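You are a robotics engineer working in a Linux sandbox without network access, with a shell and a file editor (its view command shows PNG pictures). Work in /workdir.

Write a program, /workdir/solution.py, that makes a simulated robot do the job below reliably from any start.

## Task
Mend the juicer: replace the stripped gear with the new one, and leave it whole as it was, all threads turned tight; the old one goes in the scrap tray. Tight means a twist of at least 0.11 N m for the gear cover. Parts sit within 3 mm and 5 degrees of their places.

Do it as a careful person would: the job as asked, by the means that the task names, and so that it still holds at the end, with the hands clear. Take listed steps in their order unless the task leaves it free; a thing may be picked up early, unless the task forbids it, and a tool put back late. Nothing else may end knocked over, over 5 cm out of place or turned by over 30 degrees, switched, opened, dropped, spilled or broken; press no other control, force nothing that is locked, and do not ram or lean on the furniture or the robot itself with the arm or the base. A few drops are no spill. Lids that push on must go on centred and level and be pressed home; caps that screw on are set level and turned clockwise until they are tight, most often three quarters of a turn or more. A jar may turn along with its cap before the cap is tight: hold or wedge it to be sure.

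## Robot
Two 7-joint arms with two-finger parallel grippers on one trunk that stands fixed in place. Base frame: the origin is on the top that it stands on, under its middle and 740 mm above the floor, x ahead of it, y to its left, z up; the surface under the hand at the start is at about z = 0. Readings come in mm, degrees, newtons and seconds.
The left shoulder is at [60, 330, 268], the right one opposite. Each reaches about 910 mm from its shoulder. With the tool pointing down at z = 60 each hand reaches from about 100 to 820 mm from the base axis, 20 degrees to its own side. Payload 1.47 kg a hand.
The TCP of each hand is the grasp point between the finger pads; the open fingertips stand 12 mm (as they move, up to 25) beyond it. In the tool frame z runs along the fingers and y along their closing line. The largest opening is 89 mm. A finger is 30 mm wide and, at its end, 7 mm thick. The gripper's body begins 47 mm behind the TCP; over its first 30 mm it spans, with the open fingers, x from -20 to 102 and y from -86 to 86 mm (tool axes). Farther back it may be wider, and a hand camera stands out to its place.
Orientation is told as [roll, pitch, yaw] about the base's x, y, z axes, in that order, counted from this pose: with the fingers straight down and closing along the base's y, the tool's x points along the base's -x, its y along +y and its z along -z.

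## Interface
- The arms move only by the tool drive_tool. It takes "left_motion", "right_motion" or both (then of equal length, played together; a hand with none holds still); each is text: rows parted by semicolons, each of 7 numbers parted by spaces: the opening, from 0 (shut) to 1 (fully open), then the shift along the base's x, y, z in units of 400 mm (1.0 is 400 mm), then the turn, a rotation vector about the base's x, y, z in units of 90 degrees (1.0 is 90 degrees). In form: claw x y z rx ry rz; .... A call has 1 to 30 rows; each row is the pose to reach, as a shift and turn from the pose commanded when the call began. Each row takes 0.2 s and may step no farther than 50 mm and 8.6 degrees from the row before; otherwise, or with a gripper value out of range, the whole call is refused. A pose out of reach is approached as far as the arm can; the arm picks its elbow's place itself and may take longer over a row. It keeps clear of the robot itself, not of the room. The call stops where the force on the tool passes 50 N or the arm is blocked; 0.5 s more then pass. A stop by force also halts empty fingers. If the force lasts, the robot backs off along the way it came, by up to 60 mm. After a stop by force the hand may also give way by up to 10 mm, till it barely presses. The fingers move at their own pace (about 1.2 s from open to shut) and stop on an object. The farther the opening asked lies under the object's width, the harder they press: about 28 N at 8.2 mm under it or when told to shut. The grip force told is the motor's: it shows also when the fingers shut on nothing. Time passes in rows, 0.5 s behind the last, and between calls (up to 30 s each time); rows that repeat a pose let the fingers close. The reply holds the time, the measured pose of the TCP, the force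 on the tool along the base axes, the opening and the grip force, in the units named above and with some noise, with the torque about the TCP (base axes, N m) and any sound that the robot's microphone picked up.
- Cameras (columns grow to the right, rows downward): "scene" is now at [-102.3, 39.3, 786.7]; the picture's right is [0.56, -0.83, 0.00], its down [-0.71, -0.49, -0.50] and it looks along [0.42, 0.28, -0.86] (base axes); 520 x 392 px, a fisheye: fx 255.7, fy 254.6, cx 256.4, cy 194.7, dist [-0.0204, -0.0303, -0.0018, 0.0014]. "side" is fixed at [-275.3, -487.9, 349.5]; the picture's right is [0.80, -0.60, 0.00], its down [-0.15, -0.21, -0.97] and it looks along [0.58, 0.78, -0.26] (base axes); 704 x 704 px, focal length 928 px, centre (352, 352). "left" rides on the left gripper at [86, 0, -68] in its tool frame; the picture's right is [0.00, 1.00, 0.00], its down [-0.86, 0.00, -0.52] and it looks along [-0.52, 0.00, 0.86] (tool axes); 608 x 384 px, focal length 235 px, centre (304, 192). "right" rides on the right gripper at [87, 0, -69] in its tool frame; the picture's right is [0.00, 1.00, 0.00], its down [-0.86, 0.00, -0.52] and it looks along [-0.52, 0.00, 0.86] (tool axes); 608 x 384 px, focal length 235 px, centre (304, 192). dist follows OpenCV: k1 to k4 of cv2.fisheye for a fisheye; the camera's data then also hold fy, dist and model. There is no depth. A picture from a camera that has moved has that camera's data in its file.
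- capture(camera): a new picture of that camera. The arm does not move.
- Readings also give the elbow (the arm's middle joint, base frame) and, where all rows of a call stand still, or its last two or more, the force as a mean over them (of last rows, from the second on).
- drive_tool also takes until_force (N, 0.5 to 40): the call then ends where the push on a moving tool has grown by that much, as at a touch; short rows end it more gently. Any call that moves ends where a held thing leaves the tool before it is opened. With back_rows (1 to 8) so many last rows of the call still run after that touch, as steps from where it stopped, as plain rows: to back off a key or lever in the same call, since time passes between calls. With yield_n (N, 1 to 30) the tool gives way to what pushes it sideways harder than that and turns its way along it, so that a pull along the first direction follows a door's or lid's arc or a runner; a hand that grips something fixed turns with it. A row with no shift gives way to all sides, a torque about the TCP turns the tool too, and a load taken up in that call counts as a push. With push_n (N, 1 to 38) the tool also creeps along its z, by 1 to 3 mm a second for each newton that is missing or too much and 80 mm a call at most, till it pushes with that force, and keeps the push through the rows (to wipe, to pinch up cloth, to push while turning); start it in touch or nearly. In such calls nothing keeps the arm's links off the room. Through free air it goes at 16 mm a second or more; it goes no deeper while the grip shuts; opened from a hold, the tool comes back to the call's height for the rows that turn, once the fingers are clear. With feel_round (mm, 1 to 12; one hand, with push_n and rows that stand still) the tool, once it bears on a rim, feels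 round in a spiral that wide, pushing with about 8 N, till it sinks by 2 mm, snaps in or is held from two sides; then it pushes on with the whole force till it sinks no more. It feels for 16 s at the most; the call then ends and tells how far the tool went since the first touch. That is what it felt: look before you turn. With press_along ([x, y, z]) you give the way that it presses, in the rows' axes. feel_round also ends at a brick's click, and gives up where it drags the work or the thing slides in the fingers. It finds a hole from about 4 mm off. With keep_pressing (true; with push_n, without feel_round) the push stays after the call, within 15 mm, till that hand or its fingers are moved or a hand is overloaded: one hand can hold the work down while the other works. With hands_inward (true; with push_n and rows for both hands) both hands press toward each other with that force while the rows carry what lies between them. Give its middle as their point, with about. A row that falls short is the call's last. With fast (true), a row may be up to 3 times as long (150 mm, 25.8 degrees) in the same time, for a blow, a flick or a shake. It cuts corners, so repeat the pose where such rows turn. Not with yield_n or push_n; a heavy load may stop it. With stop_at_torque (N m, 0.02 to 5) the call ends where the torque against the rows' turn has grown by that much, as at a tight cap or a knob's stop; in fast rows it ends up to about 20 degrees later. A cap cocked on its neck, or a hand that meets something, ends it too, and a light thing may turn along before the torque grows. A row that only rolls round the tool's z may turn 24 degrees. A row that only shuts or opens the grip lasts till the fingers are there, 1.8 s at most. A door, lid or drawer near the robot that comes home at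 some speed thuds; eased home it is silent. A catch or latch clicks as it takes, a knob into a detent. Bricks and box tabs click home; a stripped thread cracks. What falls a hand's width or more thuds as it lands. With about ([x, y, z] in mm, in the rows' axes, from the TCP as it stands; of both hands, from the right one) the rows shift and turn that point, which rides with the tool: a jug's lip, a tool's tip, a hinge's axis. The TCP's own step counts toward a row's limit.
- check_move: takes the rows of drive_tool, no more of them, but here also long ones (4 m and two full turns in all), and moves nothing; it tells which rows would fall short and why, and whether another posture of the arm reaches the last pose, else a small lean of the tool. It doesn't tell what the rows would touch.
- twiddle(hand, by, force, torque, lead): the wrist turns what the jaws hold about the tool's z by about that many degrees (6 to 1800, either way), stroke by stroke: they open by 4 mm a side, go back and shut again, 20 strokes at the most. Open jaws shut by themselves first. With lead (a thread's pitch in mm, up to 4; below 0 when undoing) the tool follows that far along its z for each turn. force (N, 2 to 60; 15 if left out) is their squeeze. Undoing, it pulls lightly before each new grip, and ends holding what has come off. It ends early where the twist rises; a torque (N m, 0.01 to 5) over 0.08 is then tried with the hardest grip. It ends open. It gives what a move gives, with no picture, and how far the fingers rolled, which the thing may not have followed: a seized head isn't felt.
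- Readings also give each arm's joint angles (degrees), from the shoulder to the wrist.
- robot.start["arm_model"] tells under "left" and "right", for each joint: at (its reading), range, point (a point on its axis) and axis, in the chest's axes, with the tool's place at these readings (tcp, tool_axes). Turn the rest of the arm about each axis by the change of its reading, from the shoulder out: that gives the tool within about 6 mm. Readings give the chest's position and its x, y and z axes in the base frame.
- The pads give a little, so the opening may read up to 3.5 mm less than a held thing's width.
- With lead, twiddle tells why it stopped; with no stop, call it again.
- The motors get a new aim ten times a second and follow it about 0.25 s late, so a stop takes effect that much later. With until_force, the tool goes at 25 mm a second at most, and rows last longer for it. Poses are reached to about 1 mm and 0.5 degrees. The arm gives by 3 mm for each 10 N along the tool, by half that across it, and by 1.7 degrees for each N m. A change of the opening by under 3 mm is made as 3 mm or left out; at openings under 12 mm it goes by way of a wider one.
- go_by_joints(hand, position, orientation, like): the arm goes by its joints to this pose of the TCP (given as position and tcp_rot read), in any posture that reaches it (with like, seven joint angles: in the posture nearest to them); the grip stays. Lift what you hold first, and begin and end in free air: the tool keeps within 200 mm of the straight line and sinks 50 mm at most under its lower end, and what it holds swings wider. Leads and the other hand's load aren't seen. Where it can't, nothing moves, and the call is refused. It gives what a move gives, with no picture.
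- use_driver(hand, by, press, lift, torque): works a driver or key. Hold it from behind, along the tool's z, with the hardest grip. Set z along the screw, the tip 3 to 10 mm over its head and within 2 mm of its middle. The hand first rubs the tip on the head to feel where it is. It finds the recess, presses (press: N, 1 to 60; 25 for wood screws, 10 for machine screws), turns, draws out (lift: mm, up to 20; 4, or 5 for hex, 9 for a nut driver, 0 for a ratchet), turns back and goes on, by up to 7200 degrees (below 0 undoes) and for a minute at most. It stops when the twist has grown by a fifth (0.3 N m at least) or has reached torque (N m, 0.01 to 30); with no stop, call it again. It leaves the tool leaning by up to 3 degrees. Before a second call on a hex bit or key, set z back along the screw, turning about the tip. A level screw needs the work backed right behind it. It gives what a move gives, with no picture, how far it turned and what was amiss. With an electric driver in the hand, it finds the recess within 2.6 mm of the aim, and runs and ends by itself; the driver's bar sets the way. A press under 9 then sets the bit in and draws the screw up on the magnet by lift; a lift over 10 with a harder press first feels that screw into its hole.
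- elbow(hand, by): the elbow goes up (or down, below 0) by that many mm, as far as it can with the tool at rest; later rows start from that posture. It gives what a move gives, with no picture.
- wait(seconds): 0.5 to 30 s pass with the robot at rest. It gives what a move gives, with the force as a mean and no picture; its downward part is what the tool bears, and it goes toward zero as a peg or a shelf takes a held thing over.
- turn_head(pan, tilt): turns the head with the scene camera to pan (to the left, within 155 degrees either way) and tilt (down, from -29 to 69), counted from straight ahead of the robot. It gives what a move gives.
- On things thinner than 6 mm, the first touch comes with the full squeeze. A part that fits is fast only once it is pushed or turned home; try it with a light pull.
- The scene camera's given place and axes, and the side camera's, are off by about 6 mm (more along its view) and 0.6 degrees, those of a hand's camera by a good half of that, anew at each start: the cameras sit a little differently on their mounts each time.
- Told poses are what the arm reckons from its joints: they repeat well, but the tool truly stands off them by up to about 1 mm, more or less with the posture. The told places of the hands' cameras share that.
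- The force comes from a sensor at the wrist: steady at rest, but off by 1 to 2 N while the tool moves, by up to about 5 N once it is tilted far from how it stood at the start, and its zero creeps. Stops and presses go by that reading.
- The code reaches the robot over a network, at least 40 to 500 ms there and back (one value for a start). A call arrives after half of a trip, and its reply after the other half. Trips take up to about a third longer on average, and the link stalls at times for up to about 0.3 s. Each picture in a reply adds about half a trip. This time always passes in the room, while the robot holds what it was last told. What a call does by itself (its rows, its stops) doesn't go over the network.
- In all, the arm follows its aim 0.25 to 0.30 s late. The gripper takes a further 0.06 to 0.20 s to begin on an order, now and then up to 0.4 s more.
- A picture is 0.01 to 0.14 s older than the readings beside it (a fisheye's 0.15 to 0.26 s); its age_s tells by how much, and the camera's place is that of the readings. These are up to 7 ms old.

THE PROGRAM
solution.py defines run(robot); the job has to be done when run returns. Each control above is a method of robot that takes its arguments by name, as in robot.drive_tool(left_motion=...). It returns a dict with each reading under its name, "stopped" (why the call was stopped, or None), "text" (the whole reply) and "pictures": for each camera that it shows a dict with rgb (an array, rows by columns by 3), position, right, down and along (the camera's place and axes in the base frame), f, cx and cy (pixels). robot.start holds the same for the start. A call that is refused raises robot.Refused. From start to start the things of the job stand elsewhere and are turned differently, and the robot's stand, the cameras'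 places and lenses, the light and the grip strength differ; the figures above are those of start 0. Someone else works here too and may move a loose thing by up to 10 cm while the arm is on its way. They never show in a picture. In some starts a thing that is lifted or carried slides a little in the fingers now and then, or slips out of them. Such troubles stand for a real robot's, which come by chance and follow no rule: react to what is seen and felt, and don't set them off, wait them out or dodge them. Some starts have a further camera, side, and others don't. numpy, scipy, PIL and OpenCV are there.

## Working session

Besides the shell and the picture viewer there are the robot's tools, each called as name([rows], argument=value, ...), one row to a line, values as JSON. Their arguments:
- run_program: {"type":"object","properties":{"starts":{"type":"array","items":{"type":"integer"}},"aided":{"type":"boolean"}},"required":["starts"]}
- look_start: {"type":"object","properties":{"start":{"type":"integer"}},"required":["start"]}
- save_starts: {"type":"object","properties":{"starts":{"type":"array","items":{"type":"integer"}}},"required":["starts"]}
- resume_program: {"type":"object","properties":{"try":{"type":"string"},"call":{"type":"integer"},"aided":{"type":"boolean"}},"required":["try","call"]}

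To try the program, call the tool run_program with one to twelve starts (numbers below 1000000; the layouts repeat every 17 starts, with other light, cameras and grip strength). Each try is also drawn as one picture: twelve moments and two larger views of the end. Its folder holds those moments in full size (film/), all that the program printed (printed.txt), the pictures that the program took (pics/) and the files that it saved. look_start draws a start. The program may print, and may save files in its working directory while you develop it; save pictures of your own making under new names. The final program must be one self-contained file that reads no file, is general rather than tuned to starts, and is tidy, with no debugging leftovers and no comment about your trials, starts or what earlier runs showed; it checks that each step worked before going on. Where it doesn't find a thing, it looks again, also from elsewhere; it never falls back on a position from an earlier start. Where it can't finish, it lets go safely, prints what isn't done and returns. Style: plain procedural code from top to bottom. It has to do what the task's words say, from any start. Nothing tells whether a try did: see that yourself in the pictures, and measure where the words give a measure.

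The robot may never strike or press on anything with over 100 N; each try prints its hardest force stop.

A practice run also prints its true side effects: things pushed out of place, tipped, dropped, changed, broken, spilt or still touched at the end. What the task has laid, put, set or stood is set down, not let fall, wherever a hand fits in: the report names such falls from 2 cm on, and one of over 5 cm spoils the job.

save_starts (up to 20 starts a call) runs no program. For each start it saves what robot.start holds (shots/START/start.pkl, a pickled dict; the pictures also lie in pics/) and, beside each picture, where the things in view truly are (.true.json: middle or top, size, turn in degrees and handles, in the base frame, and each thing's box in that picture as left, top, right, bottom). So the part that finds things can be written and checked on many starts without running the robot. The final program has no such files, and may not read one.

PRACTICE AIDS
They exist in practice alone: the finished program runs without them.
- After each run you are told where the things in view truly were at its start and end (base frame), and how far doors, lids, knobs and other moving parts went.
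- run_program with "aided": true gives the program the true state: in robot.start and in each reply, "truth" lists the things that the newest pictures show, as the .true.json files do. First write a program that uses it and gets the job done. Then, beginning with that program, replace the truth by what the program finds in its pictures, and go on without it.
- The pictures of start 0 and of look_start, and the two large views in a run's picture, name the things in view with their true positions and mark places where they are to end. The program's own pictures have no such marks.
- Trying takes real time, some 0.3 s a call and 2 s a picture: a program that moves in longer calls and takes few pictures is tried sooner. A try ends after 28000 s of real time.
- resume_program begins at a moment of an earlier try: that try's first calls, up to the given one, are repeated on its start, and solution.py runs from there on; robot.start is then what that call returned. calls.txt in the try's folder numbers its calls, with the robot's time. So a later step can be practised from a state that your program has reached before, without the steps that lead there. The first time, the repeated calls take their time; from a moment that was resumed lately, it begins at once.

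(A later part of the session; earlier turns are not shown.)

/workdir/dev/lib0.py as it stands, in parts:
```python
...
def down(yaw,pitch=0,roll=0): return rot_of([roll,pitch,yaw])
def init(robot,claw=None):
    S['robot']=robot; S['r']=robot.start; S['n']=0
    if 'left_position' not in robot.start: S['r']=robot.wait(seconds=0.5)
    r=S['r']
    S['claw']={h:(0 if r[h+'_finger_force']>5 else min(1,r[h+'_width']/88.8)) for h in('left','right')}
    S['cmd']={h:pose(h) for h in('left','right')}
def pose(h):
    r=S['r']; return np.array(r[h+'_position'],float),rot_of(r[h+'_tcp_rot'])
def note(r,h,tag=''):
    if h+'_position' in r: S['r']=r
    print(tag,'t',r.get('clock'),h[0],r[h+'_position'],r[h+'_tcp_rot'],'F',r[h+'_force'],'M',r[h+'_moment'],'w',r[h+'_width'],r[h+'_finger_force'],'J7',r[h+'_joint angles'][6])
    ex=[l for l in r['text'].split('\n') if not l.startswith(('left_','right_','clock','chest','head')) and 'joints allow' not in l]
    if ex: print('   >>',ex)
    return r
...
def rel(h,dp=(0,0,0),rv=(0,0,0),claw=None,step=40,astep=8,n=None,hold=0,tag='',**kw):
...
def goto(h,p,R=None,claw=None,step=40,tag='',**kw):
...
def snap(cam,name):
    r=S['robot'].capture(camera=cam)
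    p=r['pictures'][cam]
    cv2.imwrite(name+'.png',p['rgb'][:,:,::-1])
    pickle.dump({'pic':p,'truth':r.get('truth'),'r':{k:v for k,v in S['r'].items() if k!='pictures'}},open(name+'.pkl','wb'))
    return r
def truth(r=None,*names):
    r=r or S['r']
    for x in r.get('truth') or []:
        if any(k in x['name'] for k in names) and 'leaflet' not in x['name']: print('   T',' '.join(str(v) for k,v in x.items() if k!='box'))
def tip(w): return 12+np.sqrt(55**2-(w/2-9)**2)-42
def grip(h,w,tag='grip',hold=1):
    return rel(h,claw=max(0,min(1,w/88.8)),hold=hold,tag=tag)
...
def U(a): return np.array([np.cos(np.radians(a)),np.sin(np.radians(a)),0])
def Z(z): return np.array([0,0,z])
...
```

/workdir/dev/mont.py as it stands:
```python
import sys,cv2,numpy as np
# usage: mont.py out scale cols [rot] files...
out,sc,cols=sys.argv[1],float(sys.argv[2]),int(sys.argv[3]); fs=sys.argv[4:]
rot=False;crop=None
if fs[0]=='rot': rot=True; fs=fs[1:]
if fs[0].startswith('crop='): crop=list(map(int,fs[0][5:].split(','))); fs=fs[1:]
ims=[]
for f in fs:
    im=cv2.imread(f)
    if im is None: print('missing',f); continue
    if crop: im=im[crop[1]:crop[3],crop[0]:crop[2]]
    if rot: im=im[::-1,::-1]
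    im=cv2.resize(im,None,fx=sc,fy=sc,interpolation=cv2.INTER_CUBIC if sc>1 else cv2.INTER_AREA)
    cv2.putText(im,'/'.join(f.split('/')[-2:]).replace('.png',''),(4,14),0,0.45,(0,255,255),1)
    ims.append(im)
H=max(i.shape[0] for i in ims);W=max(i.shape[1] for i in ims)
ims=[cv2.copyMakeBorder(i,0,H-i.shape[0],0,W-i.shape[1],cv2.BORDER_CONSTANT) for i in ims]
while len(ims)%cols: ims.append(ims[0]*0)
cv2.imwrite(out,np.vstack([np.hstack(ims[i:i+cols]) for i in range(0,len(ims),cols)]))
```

```bash
cd /workdir; R=runs/010_start0; grep -v -e '>>' -e base $R/printed.txt | cut -c1-110 | head -60
```

```text
 t 224.3 r [298.0, 162.3, 115.9] [0.3, -0.1, 66.3] F [-0.3, -0.6, -0.5] M [0.08, -0.04, -0.01] w 13.3 27.7 J7 
exact t 225.5 r [298.5, 161.5, 115.9] [0.2, -0.1, 66.3] F [-0.3, -0.6, -0.4] M [0.08, -0.04, -0.01] w 13.3 27.
exact t 226.7 r [297.9, 162.4, 115.7] [0.3, -0.1, 66.3] F [-0.6, -0.6, -0.3] M [0.08, -0.1, -0.01] w 13.3 27.8
exact t 227.9 r [297.9, 162.5, 115.7] [0.2, -0.1, 66.3] F [-0.5, -0.3, -0.2] M [0.04, -0.08, -0.02] w 13.3 28.
PUSH 0 0.0 t 231.6 r [297.9, 162.1, 98.6] [0.2, -0.1, 66.3] F [-0.9, -1.1, -0.1] M [0.09, -0.15, -0.01] w 13.3
   T new gear [297.0, 162.0, 72.0] [33.0, 33.0, 19.0] -87.0 0 [62.0, 81.0]
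 t 233.2 r [297.7, 161.8, 116.1] [0.3, -0.1, 66.3] F [-0.6, -0.6, -0.4] M [0.07, -0.1, -0.01] w 13.3 27.6 J7 -
 t 234.2 r [298.5, 162.3, 116.0] [0.3, -0.1, 66.3] F [-0.6, -0.9, -0.4] M [0.13, -0.09, -0.01] w 13.3 28.2 J7 
exact t 235.4 r [298.1, 163.1, 115.6] [0.3, -0.1, 66.3] F [-0.8, -0.7, -0.3] M [0.09, -0.12, -0.01] w 13.3 28.
exact t 236.6 r [298.4, 162.2, 115.9] [0.2, -0.1, 66.3] F [-0.3, -0.8, -0.5] M [0.1, -0.04, -0.01] w 13.3 28.0
exact t 237.8 r [298.4, 162.2, 115.9] [0.3, -0.1, 66.3] F [-0.7, -0.8, -0.6] M [0.1, -0.09, -0.02] w 13.3 27.6
PUSH 66 0.7 t 239.4 r [298.4, 162.8, 113.4] [0.3, -0.1, 66.3] F [-0.6, -0.6, -0.1] M [0.09, -0.09, -0.01] w 13
   T new gear [297.0, 162.0, 86.0] [33.0, 33.0, 19.0] -87.0 3 [75.0, 97.0]
 t 240.6 r [298.3, 162.7, 115.9] [0.2, -0.1, 66.3] F [-0.3, -0.2, -0.1] M [0.03, -0.04, -0.01] w 13.3 27.4 J7 
 t 241.6 r [298.2, 162.7, 115.7] [0.3, -0.1, 66.3] F [-0.4, -0.1, -0.1] M [0.01, -0.06, -0.01] w 13.3 27.7 J7 
exact t 242.8 r [299.0, 163.3, 115.8] [0.3, -0.1, 66.3] F [-0.3, -0.4, 0.0] M [0.05, -0.04, -0.02] w 13.3 28.1
exact t 244.0 r [299.1, 163.3, 115.9] [0.3, -0.1, 66.3] F [-0.3, -0.3, 0.1] M [0.03, -0.04, -0.02] w 13.3 28.1
exact t 245.2 r [298.5, 164.1, 116.9] [0.2, -0.1, 66.3] F [-0.2, -0.3, -0.4] M [0.04, -0.03, -0.02] w 13.3 27.
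PUSH 66 1.4 t 246.9 r [298.1, 163.5, 113.2] [0.2, -0.1, 66.3] F [0.0, -0.4, 0.0] M [0.03, -0.06, -0.01] w 13.3
   T new gear [297.0, 163.0, 86.0] [33.0, 33.0, 19.0] -87.0 5 [75.0, 98.0]
 t 247.9 r [298.1, 163.5, 116.8] [0.2, -0.1, 66.3] F [-0.5, -0.5, -0.3] M [0.06, -0.07, -0.01] w 13.3 27.9 J7 
 t 248.9 r [298.3, 161.3, 116.6] [0.2, -0.1, 66.3] F [-0.5, -0.4, -0.2] M [0.04, -0.07, -0.02] w 13.3 27.8 J7 
exact t 250.2 r [297.4, 160.7, 116.4] [0.2, -0.1, 66.3] F [-0.8, -0.6, -0.5] M [0.07, -0.11, -0.01] w 13.3 28.
exact t 251.3 r [297.9, 162.3, 116.3] [0.3, -0.1, 66.3] F [-0.7, -0.3, -0.1] M [0.04, -0.11, -0.01] w 13.3 28.
exact t 252.6 r [297.4, 160.6, 116.5] [0.2, -0.1, 66.3] F [-0.4, -0.5, -0.2] M [0.06, -0.06, -0.01] w 13.3 28.
PUSH 246 0.7 t 254.1 r [297.8, 161.2, 115.0] [0.3, -0.1, 66.3] F [-0.3, -0.5, 0.6] M [0.07, -0.03, -0.01] w 13
   T new gear [297.0, 160.0, 88.0] [33.0, 33.0, 19.0] -87.0 5 [76.0, 99.0]
 t 255.1 r [297.9, 161.0, 115.8] [0.2, -0.1, 66.3] F [-0.2, -0.7, 0.3] M [0.1, -0.03, -0.01] w 13.3 28.0 J7 -1
 t 256.1 r [297.8, 161.0, 115.7] [0.2, -0.1, 66.3] F [-0.1, -0.8, 0.1] M [0.1, -0.02, -0.01] w 13.3 27.6 J7 -1
exact t 257.3 r [296.9, 160.3, 115.8] [0.2, -0.1, 66.3] F [-0.2, -0.6, -0.3] M [0.07, -0.03, -0.01] w 13.3 28.
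exact t 258.5 r [297.8, 161.0, 115.5] [0.3, -0.1, 66.3] F [-0.1, -0.7, -0.3] M [0.1, -0.02, -0.01] w 13.3 28.2
exact t 259.7 r [297.1, 160.5, 115.7] [0.2, -0.1, 66.3] F [-0.6, -0.7, 0.0] M [0.11, -0.09, -0.01] w 13.3 27.8
PUSH 246 1.4 t 261.2 r [297.3, 161.0, 114.8] [0.3, -0.1, 66.3] F [-0.4, -0.8, 0.6] M [0.12, -0.05, -0.01] w 13
   T new gear [296.0, 160.0, 88.0] [33.0, 33.0, 19.0] -87.0 5 [76.0, 99.0]
 t 262.2 r [297.2, 160.9, 115.7] [0.2, -0.1, 66.3] F [-0.6, -0.7, -0.2] M [0.09, -0.09, -0.01] w 13.3 28.1 J7 
 t 263.2 r [297.5, 162.2, 115.8] [0.3, -0.1, 66.3] F [-0.6, -0.6, -0.2] M [0.08, -0.1, -0.01] w 13.3 28.3 J7 -
PUSH 156 0.7 t 266.8 r [298.0, 161.9, 98.6] [0.2, -0.2, 66.3] F [1.2, -0.4, 1.2] M [0.12, -0.06, 0.0] w 13.3 2
   T new gear [297.0, 162.0, 72.0] [33.0, 33.0, 19.0] -88.0 0 [62.0, 81.0]
 t 268.4 r [297.9, 161.9, 115.9] [0.2, -0.1, 66.3] F [-1.1, -0.5, -0.4] M [0.07, -0.17, -0.02] w 13.3 28.1 J7 
 t 269.4 r [297.3, 162.6, 115.9] [0.3, -0.1, 66.3] F [-0.7, -0.6, -0.4] M [0.08, -0.11, -0.01] w 13.3 28.5 J7 
exact t 270.6 r [296.6, 162.1, 116.0] [0.2, -0.1, 66.3] F [-0.9, -1.0, -0.1] M [0.13, -0.13, -0.01] w 13.3 27.
exact t 271.8 r [296.0, 163.0, 115.9] [0.3, -0.1, 66.3] F [-1.2, -0.8, -0.6] M [0.11, -0.18, -0.01] w 13.3 28.
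exact t 273.0 r [297.4, 162.9, 115.6] [0.3, -0.1, 66.3] F [-0.8, -0.6, 0.1] M [0.08, -0.12, -0.01] w 13.3 28.0
PUSH 156 1.4 t 274.8 r [297.4, 162.7, 113.2] [0.2, -0.1, 66.3] F [-0.6, -1.1, 0.4] M [0.05, -0.13, -0.01] w 13
   T new gear [297.0, 162.0, 87.0] [33.0, 33.0, 19.0] -88.0 1 [77.0, 96.0]
 t 275.8 r [297.4, 162.6, 116.4] [0.3, -0.1, 66.3] F [-0.8, -0.5, -0.4] M [0.06, -0.12, -0.01] w 13.3 27.7 J7 
 t 276.8 r [299.6, 161.5, 116.5] [0.3, -0.1, 66.3] F [-1.2, -0.6, -0.6] M [0.08, -0.18, -0.01] w 13.3 27.8 J7 
exact t 278.0 r [298.0, 162.0, 116.3] [0.2, -0.1, 66.3] F [-1.0, -0.6, -0.2] M [0.09, -0.15, -0.01] w 13.3 27.
exact t 279.2 r [298.0, 162.0, 116.3] [0.3, -0.1, 66.3] F [-0.8, -0.7, -0.2] M [0.09, -0.12, -0.01] w 13.3 28.
exact t 280.4 r [298.4, 161.0, 116.3] [0.2, -0.1, 66.3] F [-0.1, -0.5, -0.4] M [0.07, -0.02, -0.01] w 13.3 28.
PUSH -24 0.7 t 284.0 r [298.4, 161.5, 98.5] [0.3, -0.2, 66.3] F [-1.2, 0.1, 0.9] M [0.14, -0.03, -0.01] w 13.3
   T new gear [297.0, 161.0, 72.0] [33.0, 33.0, 19.0] -89.0 0 [62.0, 81.0]
 t 285.6 r [299.0, 160.8, 115.8] [0.2, -0.1, 66.3] F [-0.7, -0.9, -0.5] M [0.13, -0.11, -0.02] w 13.3 27.8 J7 
 t 286.6 r [298.9, 160.9, 115.7] [0.3, -0.1, 66.3] F [-0.7, -0.9, -0.5] M [0.13, -0.1, -0.02] w 13.3 27.6 J7 -
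exact t 287.8 r [299.4, 161.5, 115.8] [0.3, -0.1, 66.3] F [-0.5, -0.5, -0.5] M [0.07, -0.07, -0.01] w 13.3 28.
PUSH -24 1.4 t 289.6 r [298.9, 162.3, 113.1] [0.3, -0.1, 66.3] F [-1.0, -0.5, -0.4] M [0.06, -0.14, -0.01] w 1
   T new gear [298.0, 162.0, 86.0] [33.0, 33.0, 19.0] -90.0 5 [75.0, 98.0]
 t 290.6 r [299.6, 161.3, 116.0] [0.2, -0.1, 66.3] F [-0.8, -0.1, -0.2] M [0.01, -0.12, -0.02] w 13.3 28.0 J7 
 t 291.6 r [298.6, 163.8, 116.1] [0.3, -0.1, 66.3] F [-0.6, -0.7, 0.1] M [0.1, -0.1, -0.02] w 13.3 27.9 J7 -14
exact t 292.8 r [298.6, 163.8, 116.1] [0.3, -0.1, 66.3] F [-0.7, -0.7, -0.1] M [0.1, -0.11, -0.02] w 13.3 28.0
```

```bash
cd /workdir; cat > dev/e10.py <<'EOF'
def run(robot):
    init(robot)
    h='right'
    G=np.array([298.0,162.0,0])
    grip(h,18)
    goto(h,G+Z(99),down(66),hold=1)
    rel(h,[0,0,-10],step=1.5,until_force=3)
    grip(h,0)
    truth(snap(h,'h0'),'new')
    rel(h,[0,0,18],step=5,hold=1)
    for a,d in [(66,1.2),(246,1.2),(156,1.5),(-24,1.5),(66,2.5),(156,2.5),(246,2.5)]:
        P=G+U(a)*d
        goto(h,P+Z(112),down(66),hold=1,step=5)
        r=rel(h,[0,0,-20],step=1.5,until_force=2,tag='PUSH %d %.1f'%(a,d))
        truth(r,'new')
        if pose(h)[0][2]>100:
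            r=rel(h,n=2,push_n=6,feel_round=4,tag='feel')
            truth(r,'new','base')
        rel(h,[0,0,112-pose(h)[0][2]],step=5,hold=1)
EOF
cat dev/lib0.py dev/e10.py > solution.py; tail -1 runs/009_start0/calls.txt
```

```text
192 240.4 s capture
```

resume_program(try="009_start0", call=192, aided=true)

```text
start 0: the program ran to its end; ended at 306 s after 34 calls; force stops 0; side effects: press gear is still touched; picture: runs/011_start0/film.png
truly, at the start (base frame, mm): juicer base middle [310.0, 192.0, 40.0], turned -115.0 degrees; new gear middle [165.0, 159.0, 10.0], turned -47.0 degrees; juice jug middle [306.0, 182.0, 115.0], turned -115.0 degrees; strainer middle [310.0, 192.0, 147.0], turned -115.0 degrees; juicing cone middle [310.0, 192.0, 165.0], turned -115.0 degrees; gear cover middle [310.0, 192.0, 87.0], turned -115.0 degrees; press scrap top [185.0, -50.0, 4.0], turned -90.0 degrees; juicer leaflet middle [464.0, 534.0, 133.0], turned -85.0 degrees; scrap tray middle [185.0, -50.0, 13.0], turned -90.0 degrees; ring gear middle [220.0, -200.0, 29.0], turned -90.0 degrees
truly, at the end (base frame, mm): juicer base middle [311.0, 193.0, 40.0], turned -114.0 degrees; new gear middle [297.0, 162.0, 91.0], turned -87.0 degrees; drive gear middle [230.0, 81.0, 52.0], turned -114.0 degrees; juice jug middle [324.0, 11.0, 26.0], turned -115.0 degrees; strainer middle [330.0, 22.0, 58.0], turned -115.0 degrees; juicing cone middle [420.0, -59.0, 26.0], turned -116.0 degrees; gear cover middle [454.0, 81.0, 25.0], turned 140.0 degrees; stripped gear middle [185.0, -49.0, 14.0], turned -114.0 degrees; press scrap top [185.0, -50.0, 4.0], turned -90.0 degrees; scrap tray middle [185.0, -50.0, 13.0], turned -90.0 degrees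; juicer leaflet middle [464.0, 534.0, 133.0], turned -85.0 degrees; ring gear middle [220.0, -200.0, 29.0], turned -90.0 degrees; planet carrier middle [265.0, -260.0, 23.0], turned -90.0 degrees; wear plate middle [175.0, -260.0, 23.0], turned -90.0 degrees
wo sides; the commanded pose is now the measured one']
   T juicer base [311.0, 193.0, 40.0] [136.0, 136.0, 80.0] -114.0 0 [0.0, 81.0]
   T new gear [297.0, 162.0, 71.0] [33.0, 33.0, 19.0] -87.0 0 [62.0, 81.0]
 t 287.8 r [297.9, 162.4, 112.4] [-0.1, 0.0, 66.0] F [-0.5, -0.4, -0.2] M [0.05, -0.08, -0.02] w 13.3 27.5 J7 -148.9
 t 288.8 r [296.2, 163.3, 112.4] [-0.1, 0.0, 66.0] F [-0.6, -0.3, -0.3] M [0.04, -0.09, -0.01] w 13.3 28.6 J7 -148.7
PUSH 156 2.5 t 290.3 r [295.5, 163.1, 109.0] [0.3, -0.2, 66.0] F [-0.9, -1.0, 0.2] M [0.12, -0.12, -0.01] w 13.3 27.6 J7 -148.6
   >> ["stopped in row 4 (right hand): the force on the tool changed by as much as was asked; the commanded pose now lies on the row's line, as far along as the tool got"]
   T new gear [294.0, 162.0, 88.0] [33.0, 33.0, 19.0] -87.0 0 [78.0, 97.0]
feel t 295.4 r [298.2, 162.7, 92.7] [-0.2, -0.1, 66.1] F [-0.3, -0.8, 1.0] M [0.08, -0.07, -0.01] w 13.3 28.0 J7 -148.1
   >> ['the right tool went since the first touch: [2.4, -1.1, -16.1]', 'stopped in row 2 (right hand): it sank and bears again, or is held from two sides; the commanded pose is now the measured one']
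   T juicer base [311.0, 193.0, 40.0] [136.0, 136.0, 80.0] -114.0 0 [0.0, 81.0]
   T new gear [297.0, 162.0, 71.0] [33.0, 33.0, 19.0] -87.0 0 [62.0, 81.0]
 t 297.0 r [298.5, 162.4, 112.2] [-0.2, -0.2, 66.1] F [-0.4, -0.9, -0.4] M [0.12, -0.06, -0.02] w 13.3 27.9 J7 -149.0
 t 298.0 r [296.7, 159.8, 111.9] [-0.2, -0.2, 66.1] F [-1.0, -1.0, -0.8] M [0.14, -0.15, -0.01] w 13.3 28.2 J7 -148.8
PUSH 246 2.5 t 299.6 r [297.3, 160.0, 108.8] [-0.2, -0.2, 66.1] F [-0.9, -0.6, 0.0] M [0.07, -0.1, -0.02] w 13.3 28.3 J7 -148.8
   >> ["stopped in row 5 (right hand): the force on the tool changed by as much as was asked; the commanded pose now lies on the row's line, as far along as the tool got"]
   T new gear [296.0, 159.0, 87.0] [33.0, 33.0, 19.0] -87.0 0 [78.0, 97.0]
feel t 304.4 r [298.2, 162.5, 92.7] [-0.1, -0.2, 66.1] F [-1.0, -0.4, 0.7] M [-0.01, -0.14, -0.01] w 13.3 27.8 J7 -148.3
   >> ['the right tool went since the first touch: [0.8, 1.9, -15.9]', 'stopped in row 2 (right hand): it sank and bears again, or is held from two sides; the commanded pose is now the measured one']
   T juicer base [311.0, 193.0, 40.0] [136.0, 136.0, 80.0] -114.0 0 [0.0, 81.0]
   T new gear [297.0, 162.0, 72.0] [33.0, 33.0, 19.0] -87.0 0 [62.0, 81.0]
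 t 306.0 r [298.1, 162.3, 112.6] [-0.1, -0.3, 66.0] F [-1.0, -0.2, -0.5] M [0.02, -0.14, -0.02] w 13.3 27.5 J7 -149.2
```

```bash
cd /workdir; R=$(ls -d runs/* | tail -1); cut -c1-170 $R/printed.txt | grep -v "as much as was asked" | head -70
```

```text
grip t 242.1 r [298.1, 162.4, 99.7] [0.2, 0.5, 66.5] F [-0.3, -0.3, -0.3] M [0.04, -0.04, -0.01] w 18.5 0.1 J7 -148.0
 t 243.1 r [298.3, 162.5, 96.7] [-0.1, 0.0, 65.9] F [-0.4, -0.7, 0.0] M [0.1, -0.05, -0.01] w 18.5 0.0 J7 -147.1
 t 244.6 r [298.1, 162.7, 92.8] [-0.1, 0.1, 66.0] F [-0.6, -1.2, 0.3] M [0.13, -0.08, -0.01] w 18.5 0.0 J7 -147.0
grip t 246.0 r [298.1, 162.8, 92.9] [-0.1, 0.1, 66.0] F [-0.5, -0.8, -0.1] M [0.13, -0.09, 0.0] w 13.3 28.4 J7 -147.0
   T new gear [297.0, 162.0, 72.0] [33.0, 33.0, 19.0] -87.0 0 [62.0, 81.0]
 t 247.7 r [298.2, 162.3, 111.0] [-0.1, 0.1, 66.0] F [-0.4, -0.4, -0.8] M [0.05, -0.06, -0.01] w 13.3 27.6 J7 -147.7
 t 248.7 r [299.0, 162.9, 111.7] [-0.1, 0.1, 66.0] F [-0.3, -0.7, -0.2] M [0.09, -0.06, -0.01] w 13.3 27.6 J7 -147.9
PUSH 66 1.2 t 250.3 r [298.6, 162.9, 107.7] [-0.1, 0.1, 66.0] F [-0.9, -0.9, -0.1] M [0.08, -0.09, -0.01] w 13.3 27.8 J7 -147.7
   T new gear [298.0, 162.0, 86.0] [33.0, 33.0, 19.0] -87.0 0 [77.0, 96.0]
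feel t 253.5 r [298.5, 162.7, 92.9] [-0.1, 0.1, 66.0] F [-1.0, -0.5, 0.2] M [0.05, -0.12, 0.0] w 13.3 27.9 J7 -147.2
   >> ['the right tool went since the first touch: [-0.1, -0.1, -14.7]', 'stopped in row 2 (right hand): it sank and bears again, or is held from two sides; the commanded
   T juicer base [311.0, 193.0, 40.0] [136.0, 136.0, 80.0] -114.0 0 [0.0, 81.0]
   T new gear [297.0, 162.0, 71.0] [33.0, 33.0, 19.0] -87.0 0 [62.0, 81.0]
 t 255.1 r [298.6, 162.8, 112.1] [-0.1, 0.1, 66.0] F [-0.3, -1.0, -0.1] M [0.13, -0.06, -0.01] w 13.3 28.0 J7 -148.0
 t 256.1 r [297.5, 160.9, 112.0] [-0.1, 0.1, 66.0] F [0.0, -0.5, -0.2] M [0.06, 0.0, -0.01] w 13.3 27.7 J7 -147.9
PUSH 246 1.2 t 257.8 r [298.0, 161.6, 108.2] [-0.1, 0.0, 66.0] F [0.1, 0.5, -0.1] M [0.08, -0.07, -0.01] w 13.3 27.7 J7 -147.8
   T new gear [297.0, 161.0, 87.0] [33.0, 33.0, 19.0] -87.0 0 [77.0, 96.0]
feel t 261.1 r [298.1, 162.5, 93.0] [0.0, 0.1, 66.0] F [0.0, -0.5, 0.4] M [0.02, -0.05, -0.01] w 13.3 28.5 J7 -147.4
   >> ['the right tool went since the first touch: [0.2, 0.4, -14.7]', 'stopped in row 2 (right hand): it sank and bears again, or is held from two sides; the commanded p
   T juicer base [311.0, 193.0, 40.0] [136.0, 136.0, 80.0] -114.0 0 [0.0, 81.0]
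   T new gear [297.0, 162.0, 71.0] [33.0, 33.0, 19.0] -87.0 0 [62.0, 81.0]
 t 262.7 r [298.1, 162.2, 111.2] [0.0, 0.0, 66.0] F [-0.3, -0.5, -0.1] M [0.07, -0.05, -0.01] w 13.3 28.0 J7 -148.2
 t 263.7 r [296.7, 162.4, 112.3] [0.0, 0.0, 66.0] F [-0.5, -0.6, 0.0] M [0.08, -0.07, -0.01] w 13.3 27.7 J7 -148.1
PUSH 156 1.5 t 265.2 r [297.4, 162.7, 107.9] [0.0, 0.0, 66.0] F [0.0, -0.6, 0.3] M [0.07, -0.08, -0.01] w 13.3 28.1 J7 -148.0
   T new gear [296.0, 162.0, 87.0] [33.0, 33.0, 19.0] -87.0 0 [77.0, 96.0]
feel t 269.4 r [298.0, 162.6, 92.9] [-0.3, 0.2, 66.0] F [-0.3, -1.2, 0.7] M [0.04, -0.16, 0.0] w 13.3 28.2 J7 -147.5
   >> ['the right tool went since the first touch: [0.5, -0.2, -15.1]', 'stopped in row 2 (right hand): it sank and bears again, or is held from two sides; the commanded 
   T juicer base [311.0, 193.0, 40.0] [136.0, 136.0, 80.0] -114.0 0 [0.0, 81.0]
   T new gear [297.0, 162.0, 71.0] [33.0, 33.0, 19.0] -87.0 0 [62.0, 81.0]
 t 271.0 r [297.7, 162.7, 111.8] [-0.3, 0.2, 66.0] F [-0.7, -0.3, -0.2] M [0.04, -0.12, -0.02] w 13.3 28.1 J7 -148.3
 t 272.0 r [299.5, 161.9, 111.9] [0.2, -0.1, 66.0] F [-0.9, -0.4, -0.3] M [0.05, -0.14, -0.01] w 13.3 27.8 J7 -148.6
PUSH -24 1.5 t 273.7 r [299.2, 162.1, 107.7] [0.2, -0.1, 66.0] F [-1.5, -0.5, 0.0] M [0.05, -0.15, -0.01] w 13.3 27.8 J7 -148.5
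   T new gear [298.0, 162.0, 86.0] [33.0, 33.0, 19.0] -87.0 0 [77.0, 96.0]
feel t 276.8 r [298.5, 162.7, 93.0] [0.0, 0.2, 66.0] F [-0.4, -0.8, 0.1] M [0.1, -0.1, -0.01] w 13.3 27.6 J7 -147.9
   >> ['the right tool went since the first touch: [-0.2, 0.3, -14.6]', 'stopped in row 2 (right hand): it sank and bears again, or is held from two sides; the commanded 
   T juicer base [311.0, 193.0, 40.0] [136.0, 136.0, 80.0] -114.0 0 [0.0, 81.0]
   T new gear [297.0, 162.0, 71.0] [33.0, 33.0, 19.0] -87.0 0 [62.0, 81.0]
 t 278.4 r [298.6, 162.3, 112.0] [0.0, 0.2, 66.0] F [-0.9, -0.7, -0.4] M [0.09, -0.13, -0.02] w 13.3 28.0 J7 -148.7
 t 279.4 r [298.9, 164.1, 112.0] [0.0, 0.2, 66.0] F [-0.8, -0.7, -0.6] M [0.09, -0.13, -0.01] w 13.3 28.0 J7 -148.8
PUSH 66 2.5 t 280.8 r [299.0, 164.7, 109.0] [0.0, 0.2, 66.0] F [-1.0, -0.6, -0.1] M [0.08, -0.15, -0.01] w 13.3 27.9 J7 -148.7
   T new gear [298.0, 164.0, 87.0] [33.0, 33.0, 19.0] -87.0 0 [78.0, 97.0]
feel t 286.2 r [298.0, 162.5, 92.9] [-0.1, 0.1, 66.1] F [-0.6, -0.5, 0.6] M [0.03, -0.11, -0.01] w 13.3 27.6 J7 -148.0
   >> ['the right tool went since the first touch: [-1.0, -2.1, -16.0]', 'stopped in row 2 (right hand): it sank and bears again, or is held from two sides; the commanded
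   T juicer base [311.0, 193.0, 40.0] [136.0, 136.0, 80.0] -114.0 0 [0.0, 81.0]
   T new gear [297.0, 162.0, 71.0] [33.0, 33.0, 19.0] -87.0 0 [62.0, 81.0]
 t 287.8 r [297.9, 162.4, 112.4] [-0.1, 0.0, 66.0] F [-0.5, -0.4, -0.2] M [0.05, -0.08, -0.02] w 13.3 27.5 J7 -148.9
 t 288.8 r [296.2, 163.3, 112.4] [-0.1, 0.0, 66.0] F [-0.6, -0.3, -0.3] M [0.04, -0.09, -0.01] w 13.3 28.6 J7 -148.7
PUSH 156 2.5 t 290.3 r [295.5, 163.1, 109.0] [0.3, -0.2, 66.0] F [-0.9, -1.0, 0.2] M [0.12, -0.12, -0.01] w 13.3 27.6 J7 -148.6
   T new gear [294.0, 162.0, 88.0] [33.0, 33.0, 19.0] -87.0 0 [78.0, 97.0]
feel t 295.4 r [298.2, 162.7, 92.7] [-0.2, -0.1, 66.1] F [-0.3, -0.8, 1.0] M [0.08, -0.07, -0.01] w 13.3 28.0 J7 -148.1
   >> ['the right tool went since the first touch: [2.4, -1.1, -16.1]', 'stopped in row 2 (right hand): it sank and bears again, or is held from two sides; the commanded 
   T juicer base [311.0, 193.0, 40.0] [136.0, 136.0, 80.0] -114.0 0 [0.0, 81.0]
   T new gear [297.0, 162.0, 71.0] [33.0, 33.0, 19.0] -87.0 0 [62.0, 81.0]
 t 297.0 r [298.5, 162.4, 112.2] [-0.2, -0.2, 66.1] F [-0.4, -0.9, -0.4] M [0.12, -0.06, -0.02] w 13.3 27.9 J7 -149.0
 t 298.0 r [296.7, 159.8, 111.9] [-0.2, -0.2, 66.1] F [-1.0, -1.0, -0.8] M [0.14, -0.15, -0.01] w 13.3 28.2 J7 -148.8
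PUSH 246 2.5 t 299.6 r [297.3, 160.0, 108.8] [-0.2, -0.2, 66.1] F [-0.9, -0.6, 0.0] M [0.07, -0.1, -0.02] w 13.3 28.3 J7 -148.8
   T new gear [296.0, 159.0, 87.0] [33.0, 33.0, 19.0] -87.0 0 [78.0, 97.0]
feel t 304.4 r [298.2, 162.5, 92.7] [-0.1, -0.2, 66.1] F [-1.0, -0.4, 0.7] M [-0.01, -0.14, -0.01] w 13.3 27.8 J7 -148.3
   >> ['the right tool went since the first touch: [0.8, 1.9, -15.9]', 'stopped in row 2 (right hand): it sank and bears again, or is held from two sides; the commanded p
   T juicer base [311.0, 193.0, 40.0] [136.0, 136.0, 80.0] -114.0 0 [0.0, 81.0]
   T new gear [297.0, 162.0, 72.0] [33.0, 33.0, 19.0] -87.0 0 [62.0, 81.0]
 t 306.0 r [298.1, 162.3, 112.6] [-0.1, -0.3, 66.0] F [-1.0, -0.2, -0.5] M [0.02, -0.14, -0.02] w 13.3 27.5 J7 -149.2
```

```bash
cd /workdir; python3 - <<'EOF'
s=open('dev/lib0.py').read()
s=s.replace("    print(tag,'t',r.get('clock')","    if not tag: return r\n    print(tag,'t',r.get('clock')")
s=s.replace("and 'joints allow' not in l]","and 'joints allow' not in l and 'as much as was asked' not in l]\n    ex=[l[:110] for l in ex]")
s=s.replace("if k!='box'))","if k not in('box','size')))")
open('dev/lib0.py','w').write(s)
EOF
cat > dev/e11.py <<'EOF'
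def run(robot):
    init(robot)
    h='right'
    C=np.array([311.5,193.2,0.])
    grip(h,30)
    rel(h,[0,0,120])
    D=np.array([230.5,80.6,0])
    goto(h,D+Z(210),down(66))
    goto(h,D+Z(62),hold=1)
    grip(h,0)
    truth(snap(h,'i0'),'drive')
    goto(h,D+Z(165))
    goto(h,C+Z(165))
    for a,d in [(66,1.5),(246,2.5),(156,2.5),(-24,2.5),(0,0)]:
        P=C+U(a)*d
        goto(h,P+Z(147),down(66),hold=1,step=5)
        r=rel(h,[0,0,-20],step=1.5,until_force=2,tag='PUSH %d %.1f'%(a,d))
        truth(r,'drive')
        if pose(h)[0][2]>134:
            r=rel(h,n=2,push_n=6,feel_round=4,tag='feel')
            truth(r,'drive','base')
        if d: rel(h,[0,0,147-pose(h)[0][2]],step=5,hold=1)
    grip(h,30)
    rel(h,[0,0,120])
    truth(snap(h,'i1'),'drive','new')
    K=np.array([454.8,80.8,0])
    goto(h,K+Z(250),down(20),claw=0.65)
    goto(h,K+Z(53),hold=1)
    grip(h,0)
    truth(snap(h,'i2'),'cover')
    goto(h,K+Z(240))
    goto(h,C+Z(240),down(66))
    truth(snap(h,'i3'),'cover')
EOF
cat dev/lib0.py dev/e11.py > solution.py; tail -2 runs/011_start0/calls.txt
```

```text
225 304.4 s drive_tool
226 306.0 s drive_tool
```

resume_program(try="011_start0", call=225, aided=true)

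```text
start 0: the program ran to its end; ended at 400 s after 37 calls; force stops 0; side effects: press cover is still touched; picture: runs/012_start0/film.png
truly, at the start (base frame, mm): juicer base middle [310.0, 192.0, 40.0], turned -115.0 degrees; new gear middle [165.0, 159.0, 10.0], turned -47.0 degrees; juice jug middle [306.0, 182.0, 115.0], turned -115.0 degrees; strainer middle [310.0, 192.0, 147.0], turned -115.0 degrees; juicing cone middle [310.0, 192.0, 165.0], turned -115.0 degrees; gear cover middle [310.0, 192.0, 87.0], turned -115.0 degrees; press scrap top [185.0, -50.0, 4.0], turned -90.0 degrees; juicer leaflet middle [464.0, 534.0, 133.0], turned -85.0 degrees; scrap tray middle [185.0, -50.0, 13.0], turned -90.0 degrees; ring gear middle [220.0, -200.0, 29.0], turned -90.0 degrees
truly, at the end (base frame, mm): juicer base middle [311.0, 193.0, 40.0], turned -114.0 degrees; new gear middle [297.0, 161.0, 72.0], turned -83.0 degrees; drive gear middle [311.0, 193.0, 122.0], turned -114.0 degrees; juice jug middle [324.0, 11.0, 26.0], turned -115.0 degrees; strainer middle [330.0, 22.0, 58.0], turned -115.0 degrees; juicing cone middle [420.0, -59.0, 26.0], turned -116.0 degrees; gear cover middle [311.0, 194.0, 211.0], turned -174.0 degrees; stripped gear middle [185.0, -49.0, 14.0], turned -114.0 degrees; press scrap top [185.0, -50.0, 4.0], turned -90.0 degrees; scrap tray middle [185.0, -50.0, 13.0], turned -90.0 degrees; juicer leaflet middle [464.0, 534.0, 133.0], turned -85.0 degrees
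44.6 r [311.6, 194.4, 132.4] [-0.7, 0.3, 65.8] F [0.9, -3.4, 4.4] M [-0.09, -0.29, -0.01] w 12.0 28.0 J7 -153.1
   >> ['the right tool went since the first touch: [0.2, 2.5, -0.3]']
   T juicer base [311.0, 193.0, 40.0] -114.0 0 [0.0, 81.0]
   T drive gear [311.0, 195.0, 122.0] -114.0 2 [69.0, 175.0]
PUSH 156 2.5 t 348.3 r [308.0, 195.2, 143.4] [0.4, -0.1, 65.9] F [-0.6, -0.3, 0.3] M [0.08, -0.1, -0.01] w 12.0 27.9 J7 -153.6
   T drive gear [307.0, 196.0, 133.0] -114.0 1 [80.0, 185.0]
feel t 355.9 r [311.8, 192.8, 132.1] [0.0, -0.4, 65.8] F [-0.4, -0.4, 0.1] M [0.03, -0.1, -0.01] w 12.0 28.0 J7 -153.4
   >> ['the right tool went since the first touch: [3.7, -2.8, -11.0]', 'stopped in row 2 (right hand): it sank and bears again, or is held from two sides; the commanded pose is now t']
   T juicer base [311.0, 193.0, 40.0] -114.0 0 [0.0, 81.0]
   T drive gear [311.0, 193.0, 122.0] -114.0 0 [69.0, 174.0]
PUSH -24 2.5 t 360.2 r [312.7, 192.6, 141.1] [0.3, 0.0, 65.9] F [-1.0, -0.2, -0.7] M [0.05, -0.04, -0.01] w 12.0 27.5 J7 -154.3
   T drive gear [312.0, 193.0, 131.0] -114.0 1 [78.0, 183.0]
feel t 378.0 r [310.4, 190.8, 132.0] [-0.6, -1.0, 65.8] F [0.2, 6.7, 3.7] M [0.36, -0.15, 0.0] w 12.0 28.1 J7 -153.2
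   >> ['the right tool went since the first touch: [-2.4, -2.0, -0.3]']
   T juicer base [311.0, 193.0, 40.0] -114.0 0 [0.0, 81.0]
   T drive gear [310.0, 191.0, 122.0] -114.0 2 [69.0, 175.0]
PUSH 0 0.0 t 382.3 r [310.8, 193.4, 143.2] [0.2, -0.1, 65.8] F [-1.1, -0.4, 0.1] M [0.08, -0.17, -0.01] w 12.0 27.9 J7 -154.5
   T drive gear [310.0, 193.0, 133.0] -113.0 6 [78.0, 188.0]
feel t 387.9 r [309.2, 191.0, 132.3] [-1.5, 0.5, 65.7] F [0.5, -0.1, 0.9] M [-0.03, -0.13, -0.01] w 12.0 28.1 J7 -153.3
   >> ['the right tool went since the first touch: [-1.7, -2.5, -10.9]', 'stopped in row 2 (right hand): it sank and bears again, or is held from two sides; the commanded pose is now t']
   T juicer base [311.0, 193.0, 40.0] -114.0 0 [0.0, 81.0]
   T drive gear [308.0, 190.0, 122.0] -113.0 4 [68.0, 176.0]
grip t 389.3 r [309.2, 191.0, 132.3] [-1.5, 0.5, 65.7] F [-0.9, -0.2, -0.1] M [0.03, -0.13, -0.01] w 29.6 0.0 J7 -153.3
   T new gear [297.0, 161.0, 72.0] -83.0 0 [62.0, 81.0]
   T drive gear [311.0, 193.0, 122.0] -114.0 0 [70.0, 174.0]
grip t 395.9 r [454.6, 80.7, 53.3] [0.1, -0.1, 20.0] F [-0.8, -0.6, 0.3] M [0.07, -0.07, -0.02] w 38.7 27.8 J7 -126.9
   T gear cover [454.0, 82.0, 25.0] 140.0 0 [0.0, 49.0]
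   T gear cover [311.0, 194.0, 211.0] -174.0 0 [186.0, 236.0]
```

```bash
cd /workdir; R=$(ls -d runs/* | tail -1); cut -c1-170 $R/printed.txt | head -22; tail -1 $R/calls.txt
```

```text
grip t 305.8 r [298.0, 162.4, 93.3] [-0.1, -0.2, 66.1] F [-1.1, -0.6, 0.4] M [0.1, -0.11, -0.01] w 30.4 0.1 J7 -148.3
grip t 311.4 r [230.4, 80.5, 61.8] [-0.1, -0.2, 66.1] F [-0.9, -0.6, 0.2] M [0.07, -0.14, -0.01] w 12.0 27.7 J7 -140.2
   T drive gear [230.0, 81.0, 52.0] -114.0 0 [0.0, 104.0]
PUSH 66 1.5 t 317.4 r [312.3, 195.2, 143.7] [0.1, -0.1, 66.0] F [-0.8, -0.4, 0.4] M [0.09, -0.1, -0.01] w 12.0 28.1 J7 -153.4
   T drive gear [312.0, 195.0, 133.0] -114.0 0 [80.0, 185.0]
feel t 322.3 r [310.7, 193.6, 132.8] [-1.2, 0.4, 66.2] F [-0.8, -0.7, 0.0] M [0.0, -0.18, -0.01] w 12.0 27.9 J7 -152.7
   >> ['the right tool went since the first touch: [-1.5, -2.0, -10.8]', 'stopped in row 2 (right hand): it sank and bears again, or is held from two sides; the commanded
   T juicer base [311.0, 193.0, 40.0] -114.0 0 [0.0, 81.0]
   T drive gear [310.0, 194.0, 122.0] -114.0 1 [69.0, 174.0]
PUSH 246 2.5 t 326.2 r [310.6, 190.7, 143.4] [0.0, -0.4, 65.7] F [-0.8, 0.2, -0.3] M [0.07, -0.17, -0.01] w 12.0 27.6 J7 -153.0
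   T drive gear [310.0, 191.0, 132.0] -114.0 0 [80.0, 185.0]
feel t 344.6 r [311.6, 194.4, 132.4] [-0.7, 0.3, 65.8] F [0.9, -3.4, 4.4] M [-0.09, -0.29, -0.01] w 12.0 28.0 J7 -153.1
   >> ['the right tool went since the first touch: [0.2, 2.5, -0.3]']
   T juicer base [311.0, 193.0, 40.0] -114.0 0 [0.0, 81.0]
   T drive gear [311.0, 195.0, 122.0] -114.0 2 [69.0, 175.0]
PUSH 156 2.5 t 348.3 r [308.0, 195.2, 143.4] [0.4, -0.1, 65.9] F [-0.6, -0.3, 0.3] M [0.08, -0.1, -0.01] w 12.0 27.9 J7 -153.6
   T drive gear [307.0, 196.0, 133.0] -114.0 1 [80.0, 185.0]
feel t 355.9 r [311.8, 192.8, 132.1] [0.0, -0.4, 65.8] F [-0.4, -0.4, 0.1] M [0.03, -0.1, -0.01] w 12.0 28.0 J7 -153.4
   >> ['the right tool went since the first touch: [3.7, -2.8, -11.0]', 'stopped in row 2 (right hand): it sank and bears again, or is held from two sides; the commanded 
   T juicer base [311.0, 193.0, 40.0] -114.0 0 [0.0, 81.0]
   T drive gear [311.0, 193.0, 122.0] -114.0 0 [69.0, 174.0]
PUSH -24 2.5 t 360.2 r [312.7, 192.6, 141.1] [0.3, 0.0, 65.9] F [-1.0, -0.2, -0.7] M [0.05, -0.04, -0.01] w 12.0 27.5 J7 -154.3
262 399.6 s capture
```

```bash
cd /workdir; tail -9 runs/012_start0/calls.txt; cat > dev/e12.py <<'EOF'
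def run(robot):
    init(robot)
    h='right'
    C=np.array([311.5,193.0,0.])
    K=np.array([454.6,81.5,0])
    goto(h,K+Z(62.5),down(20),hold=1)
    grip(h,0)
    goto(h,K+Z(245))
    goto(h,C+Z(245),down(66))
    for a,d in [(66,1.5),(246,2.5),(156,2.5),(0,0)]:
        P=C+U(a)*d
        goto(h,P+Z(222),down(66),hold=1,step=10)
        r=rel(h,[0,0,-25],step=2,until_force=3,tag='PUSH %d %.1f'%(a,d))
        truth(r,'cover','drive')
        if r['stopped']:
            r=rel(h,n=2,push_n=6,feel_round=4,tag='feel')
            truth(r,'cover','drive')
        if d: rel(h,[0,0,222-pose(h)[0][2]],step=8,hold=1)
    if pose(h)[0][2]>145: goto(h,C+Z(145),step=8,tag='down',until_force=4)
    r=rel(h,[0,0,-20],step=2,until_force=4,tag='seat')
    truth(r,'cover','drive')
    for k in range(5):
        r=rel(h,[0,0,-1.25],[0,0,-150],astep=12,hold=1,stop_at_torque=0.15,tag='turn')
        truth(r,'cover','base')
        if r['stopped']: break
        grip(h,50,tag='')
        goto(h,C+Z(128.8),down(0));goto(h,C+Z(128.8),down(66),hold=1)
        grip(h,0,tag='')
    r=robot.wait(seconds=1); note(r,h,'wait')
    snap(h,'k0')
EOF
cat dev/lib0.py dev/e12.py > solution.py
```

```text
254 390.6 s drive_tool
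255 390.7 s capture
256 392.5 s drive_tool
257 394.3 s drive_tool
258 395.9 s drive_tool
259 396.0 s capture
260 397.6 s drive_tool
261 399.5 s drive_tool
262 399.6 s capture
```

resume_program(try="012_start0", call=256, aided=true)

```text
start 0: the program ran to its end; ended at 488 s after 40 calls; force stops 0; side effects: press cover is still touched; picture: runs/013_start0/film.png
truly, at the start (base frame, mm): juicer base middle [310.0, 192.0, 40.0], turned -115.0 degrees; new gear middle [165.0, 159.0, 10.0], turned -47.0 degrees; juice jug middle [306.0, 182.0, 115.0], turned -115.0 degrees; strainer middle [310.0, 192.0, 147.0], turned -115.0 degrees; juicing cone middle [310.0, 192.0, 165.0], turned -115.0 degrees; gear cover middle [310.0, 192.0, 87.0], turned -115.0 degrees; press scrap top [185.0, -50.0, 4.0], turned -90.0 degrees; juicer leaflet middle [464.0, 534.0, 133.0], turned -85.0 degrees; scrap tray middle [185.0, -50.0, 13.0], turned -90.0 degrees; ring gear middle [220.0, -200.0, 29.0], turned -90.0 degrees
truly, at the end (base frame, mm): juicer base middle [310.0, 193.0, 40.0], turned -116.0 degrees; new gear middle [295.0, 162.0, 72.0], turned -89.0 degrees; drive gear middle [406.0, 290.0, 17.0], turned 96.0 degrees; juice jug middle [324.0, 11.0, 26.0], turned -115.0 degrees; strainer middle [330.0, 22.0, 58.0], turned -115.0 degrees; juicing cone middle [420.0, -59.0, 26.0], turned -116.0 degrees; gear cover middle [310.0, 193.0, 87.0], turned -140.0 degrees; stripped gear middle [185.0, -49.0, 14.0], turned -114.0 degrees; press scrap top [185.0, -50.0, 4.0], turned -90.0 degrees; scrap tray middle [185.0, -50.0, 13.0], turned -90.0 degrees; juicer leaflet middle [464.0, 534.0, 133.0], turned -85.0 degrees; ring gear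 middle [220.0, -200.0, 29.0], turned -90.0 degrees
] [0.3, 0.0, 66.0] F [-1.2, -0.6, -0.7] M [0.09, -0.18, -0.01] w 38.7 27.7 J7 -157.5
   T drive gear [307.0, 273.0, 43.0] 119.0 141 [-20.0, 106.0]
   T gear cover [310.0, 191.0, 159.0] -174.0 0 [134.0, 185.0]
PUSH 156 2.5 t 425.1 r [310.1, 193.9, 196.7] [0.3, 0.0, 66.0] F [-1.3, -1.1, -0.9] M [0.15, -0.18, -0.01] w 38.7 28.0 J7 -157.4
   T drive gear [307.0, 273.0, 43.0] 119.0 141 [-20.0, 106.0]
   T gear cover [309.0, 194.0, 159.0] -174.0 0 [134.0, 184.0]
PUSH 0 0.0 t 430.9 r [312.3, 193.1, 197.3] [0.3, 0.0, 66.0] F [-1.1, -0.5, -0.6] M [0.07, -0.15, -0.01] w 38.7 27.9 J7 -157.8
   T drive gear [307.0, 273.0, 43.0] 119.0 141 [-20.0, 106.0]
   T gear cover [311.0, 193.0, 159.0] -174.0 0 [134.0, 185.0]
down t 433.6 r [312.0, 192.7, 145.4] [0.3, 0.0, 66.1] F [-1.2, -2.7, 1.5] M [0.19, -0.1, 0.02] w 38.7 28.0 J7 -156.0
seat t 435.1 r [311.9, 192.5, 140.3] [0.3, 0.0, 66.0] F [-1.2, -1.1, 0.5] M [0.14, -0.16, -0.01] w 38.7 28.2 J7 -155.7
   T drive gear [309.0, 285.0, 44.0] 106.0 143 [-17.0, 105.0]
   T gear cover [312.0, 195.0, 103.0] -174.0 11 [64.0, 142.0]
turn t 438.5 r [312.2, 192.8, 138.9] [0.1, 0.2, -84.0] F [-1.3, -0.4, -0.5] M [0.06, -0.2, -0.01] w 38.7 27.8 J7 -18.2
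   T juicer base [311.0, 191.0, 40.0] -114.0 0 [0.0, 81.0]
   T gear cover [312.0, 192.0, 101.0] 36.0 9 [65.0, 138.0]
turn t 450.3 r [312.8, 189.8, 128.1] [-0.1, -0.2, -84.3] F [-1.5, -8.8, 4.2] M [-0.1, -0.15, 0.0] w 38.7 28.3 J7 -17.7
   T juicer base [312.0, 192.0, 41.0] -114.0 0 [0.0, 81.0]
   T gear cover [312.0, 192.0, 90.0] -114.0 0 [65.0, 115.0]
turn t 462.9 r [312.5, 190.3, 128.0] [0.0, -0.3, -83.7] F [-1.6, -7.9, 4.1] M [-0.09, -0.17, 0.0] w 38.7 27.5 J7 -18.5
   T juicer base [312.0, 192.0, 41.0] -114.0 0 [0.0, 81.0]
   T gear cover [312.0, 192.0, 89.0] 96.0 0 [64.0, 114.0]
turn t 475.1 r [312.4, 190.2, 128.7] [-0.1, -0.3, -84.1] F [-1.8, -7.7, 4.3] M [-0.11, -0.28, 0.0] w 38.7 27.1 J7 -18.8
   T juicer base [312.0, 192.0, 41.0] -114.0 0 [0.0, 81.0]
   T gear cover [312.0, 192.0, 88.0] -54.0 0 [63.0, 113.0]
turn t 486.3 r [312.4, 191.8, 128.4] [-0.2, 0.0, -20.7] F [-3.1, 1.0, -0.4] M [0.06, -0.31, -0.18] w 38.7 26.9 J7 -77.2
   >> ['stopped in row 9 (right hand): the torque grew by the amount asked; the commanded pose is now the measured one']
   T juicer base [310.0, 193.0, 40.0] -116.0 0 [0.0, 81.0]
   T gear cover [310.0, 193.0, 87.0] -140.0 0 [62.0, 111.0]
wait t 487.8 r [312.4, 191.8, 128.4] [-0.2, 0.1, -20.7] F [-3.7, 1.6, -0.3] M [0.06, -0.25, -0.18] w 38.7 27.1 J7 -77.3
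```

```bash
cd /workdir; R=$(ls -d runs/* | tail -1); cut -c1-170 $R/printed.txt | head -22; tail -1 $R/calls.txt
```

```text
grip t 405.5 r [455.2, 81.5, 62.3] [-0.2, 0.0, 20.0] F [-1.0, 0.4, 0.0] M [-0.05, -0.15, -0.01] w 38.7 27.7 J7 -127.5
PUSH 66 1.5 t 413.5 r [313.3, 194.1, 196.6] [0.3, 0.0, 66.0] F [-1.5, -0.3, -0.7] M [0.04, -0.23, -0.01] w 38.7 27.6 J7 -158.1
   T drive gear [307.0, 273.0, 43.0] 119.0 141 [-20.0, 106.0]
   T gear cover [312.0, 194.0, 159.0] -174.0 0 [134.0, 184.0]
PUSH 246 2.5 t 419.3 r [311.1, 190.8, 197.1] [0.3, 0.0, 66.0] F [-1.2, -0.6, -0.7] M [0.09, -0.18, -0.01] w 38.7 27.7 J7 -157.5
   T drive gear [307.0, 273.0, 43.0] 119.0 141 [-20.0, 106.0]
   T gear cover [310.0, 191.0, 159.0] -174.0 0 [134.0, 185.0]
PUSH 156 2.5 t 425.1 r [310.1, 193.9, 196.7] [0.3, 0.0, 66.0] F [-1.3, -1.1, -0.9] M [0.15, -0.18, -0.01] w 38.7 28.0 J7 -157.4
   T drive gear [307.0, 273.0, 43.0] 119.0 141 [-20.0, 106.0]
   T gear cover [309.0, 194.0, 159.0] -174.0 0 [134.0, 184.0]
PUSH 0 0.0 t 430.9 r [312.3, 193.1, 197.3] [0.3, 0.0, 66.0] F [-1.1, -0.5, -0.6] M [0.07, -0.15, -0.01] w 38.7 27.9 J7 -157.8
   T drive gear [307.0, 273.0, 43.0] 119.0 141 [-20.0, 106.0]
   T gear cover [311.0, 193.0, 159.0] -174.0 0 [134.0, 185.0]
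down t 433.6 r [312.0, 192.7, 145.4] [0.3, 0.0, 66.1] F [-1.2, -2.7, 1.5] M [0.19, -0.1, 0.02] w 38.7 28.0 J7 -156.0
seat t 435.1 r [311.9, 192.5, 140.3] [0.3, 0.0, 66.0] F [-1.2, -1.1, 0.5] M [0.14, -0.16, -0.01] w 38.7 28.2 J7 -155.7
   T drive gear [309.0, 285.0, 44.0] 106.0 143 [-17.0, 105.0]
   T gear cover [312.0, 195.0, 103.0] -174.0 11 [64.0, 142.0]
turn t 438.5 r [312.2, 192.8, 138.9] [0.1, 0.2, -84.0] F [-1.3, -0.4, -0.5] M [0.06, -0.2, -0.01] w 38.7 27.8 J7 -18.2
   T juicer base [311.0, 191.0, 40.0] -114.0 0 [0.0, 81.0]
   T gear cover [312.0, 192.0, 101.0] 36.0 9 [65.0, 138.0]
turn t 450.3 r [312.8, 189.8, 128.1] [-0.1, -0.2, -84.3] F [-1.5, -8.8, 4.2] M [-0.1, -0.15, 0.0] w 38.7 28.3 J7 -17.7
   T juicer base [312.0, 192.0, 41.0] -114.0 0 [0.0, 81.0]
296 487.9 s capture
```

```bash
cd /workdir; R=runs/013_start0; ls $R/film $R/pics | head -40 | tr '\n' ' '; sed -n 250,264p $R/calls.txt; python3 dev/mont.py pics/a.png 1.6 4 crop=170,60,420,280 $R/film/*.png
```

```text
runs/013_start0/film: 00_300s.png 01_316s.png 02_316s.png 03_345s.png 04_376s.png 05_397s.png 06_397s.png 07_419s.png 08_443s.png 09_468s.png 10_468s.png 11_488s.png  runs/013_start0/pics: 353_right.json 353_right.png 250 378.2 s drive_tool
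251 380.0 s drive_tool
252 397.2 s drive_tool
253 399.0 s drive_tool
254 400.2 s drive_tool
255 400.2 s capture
256 402.1 s drive_tool
257 403.9 s drive_tool
258 405.5 s drive_tool
259 407.1 s drive_tool
260 408.9 s drive_tool
261 410.3 s drive_tool
262 413.5 s drive_tool
263 415.1 s drive_tool
264 416.1 s drive_tool
```

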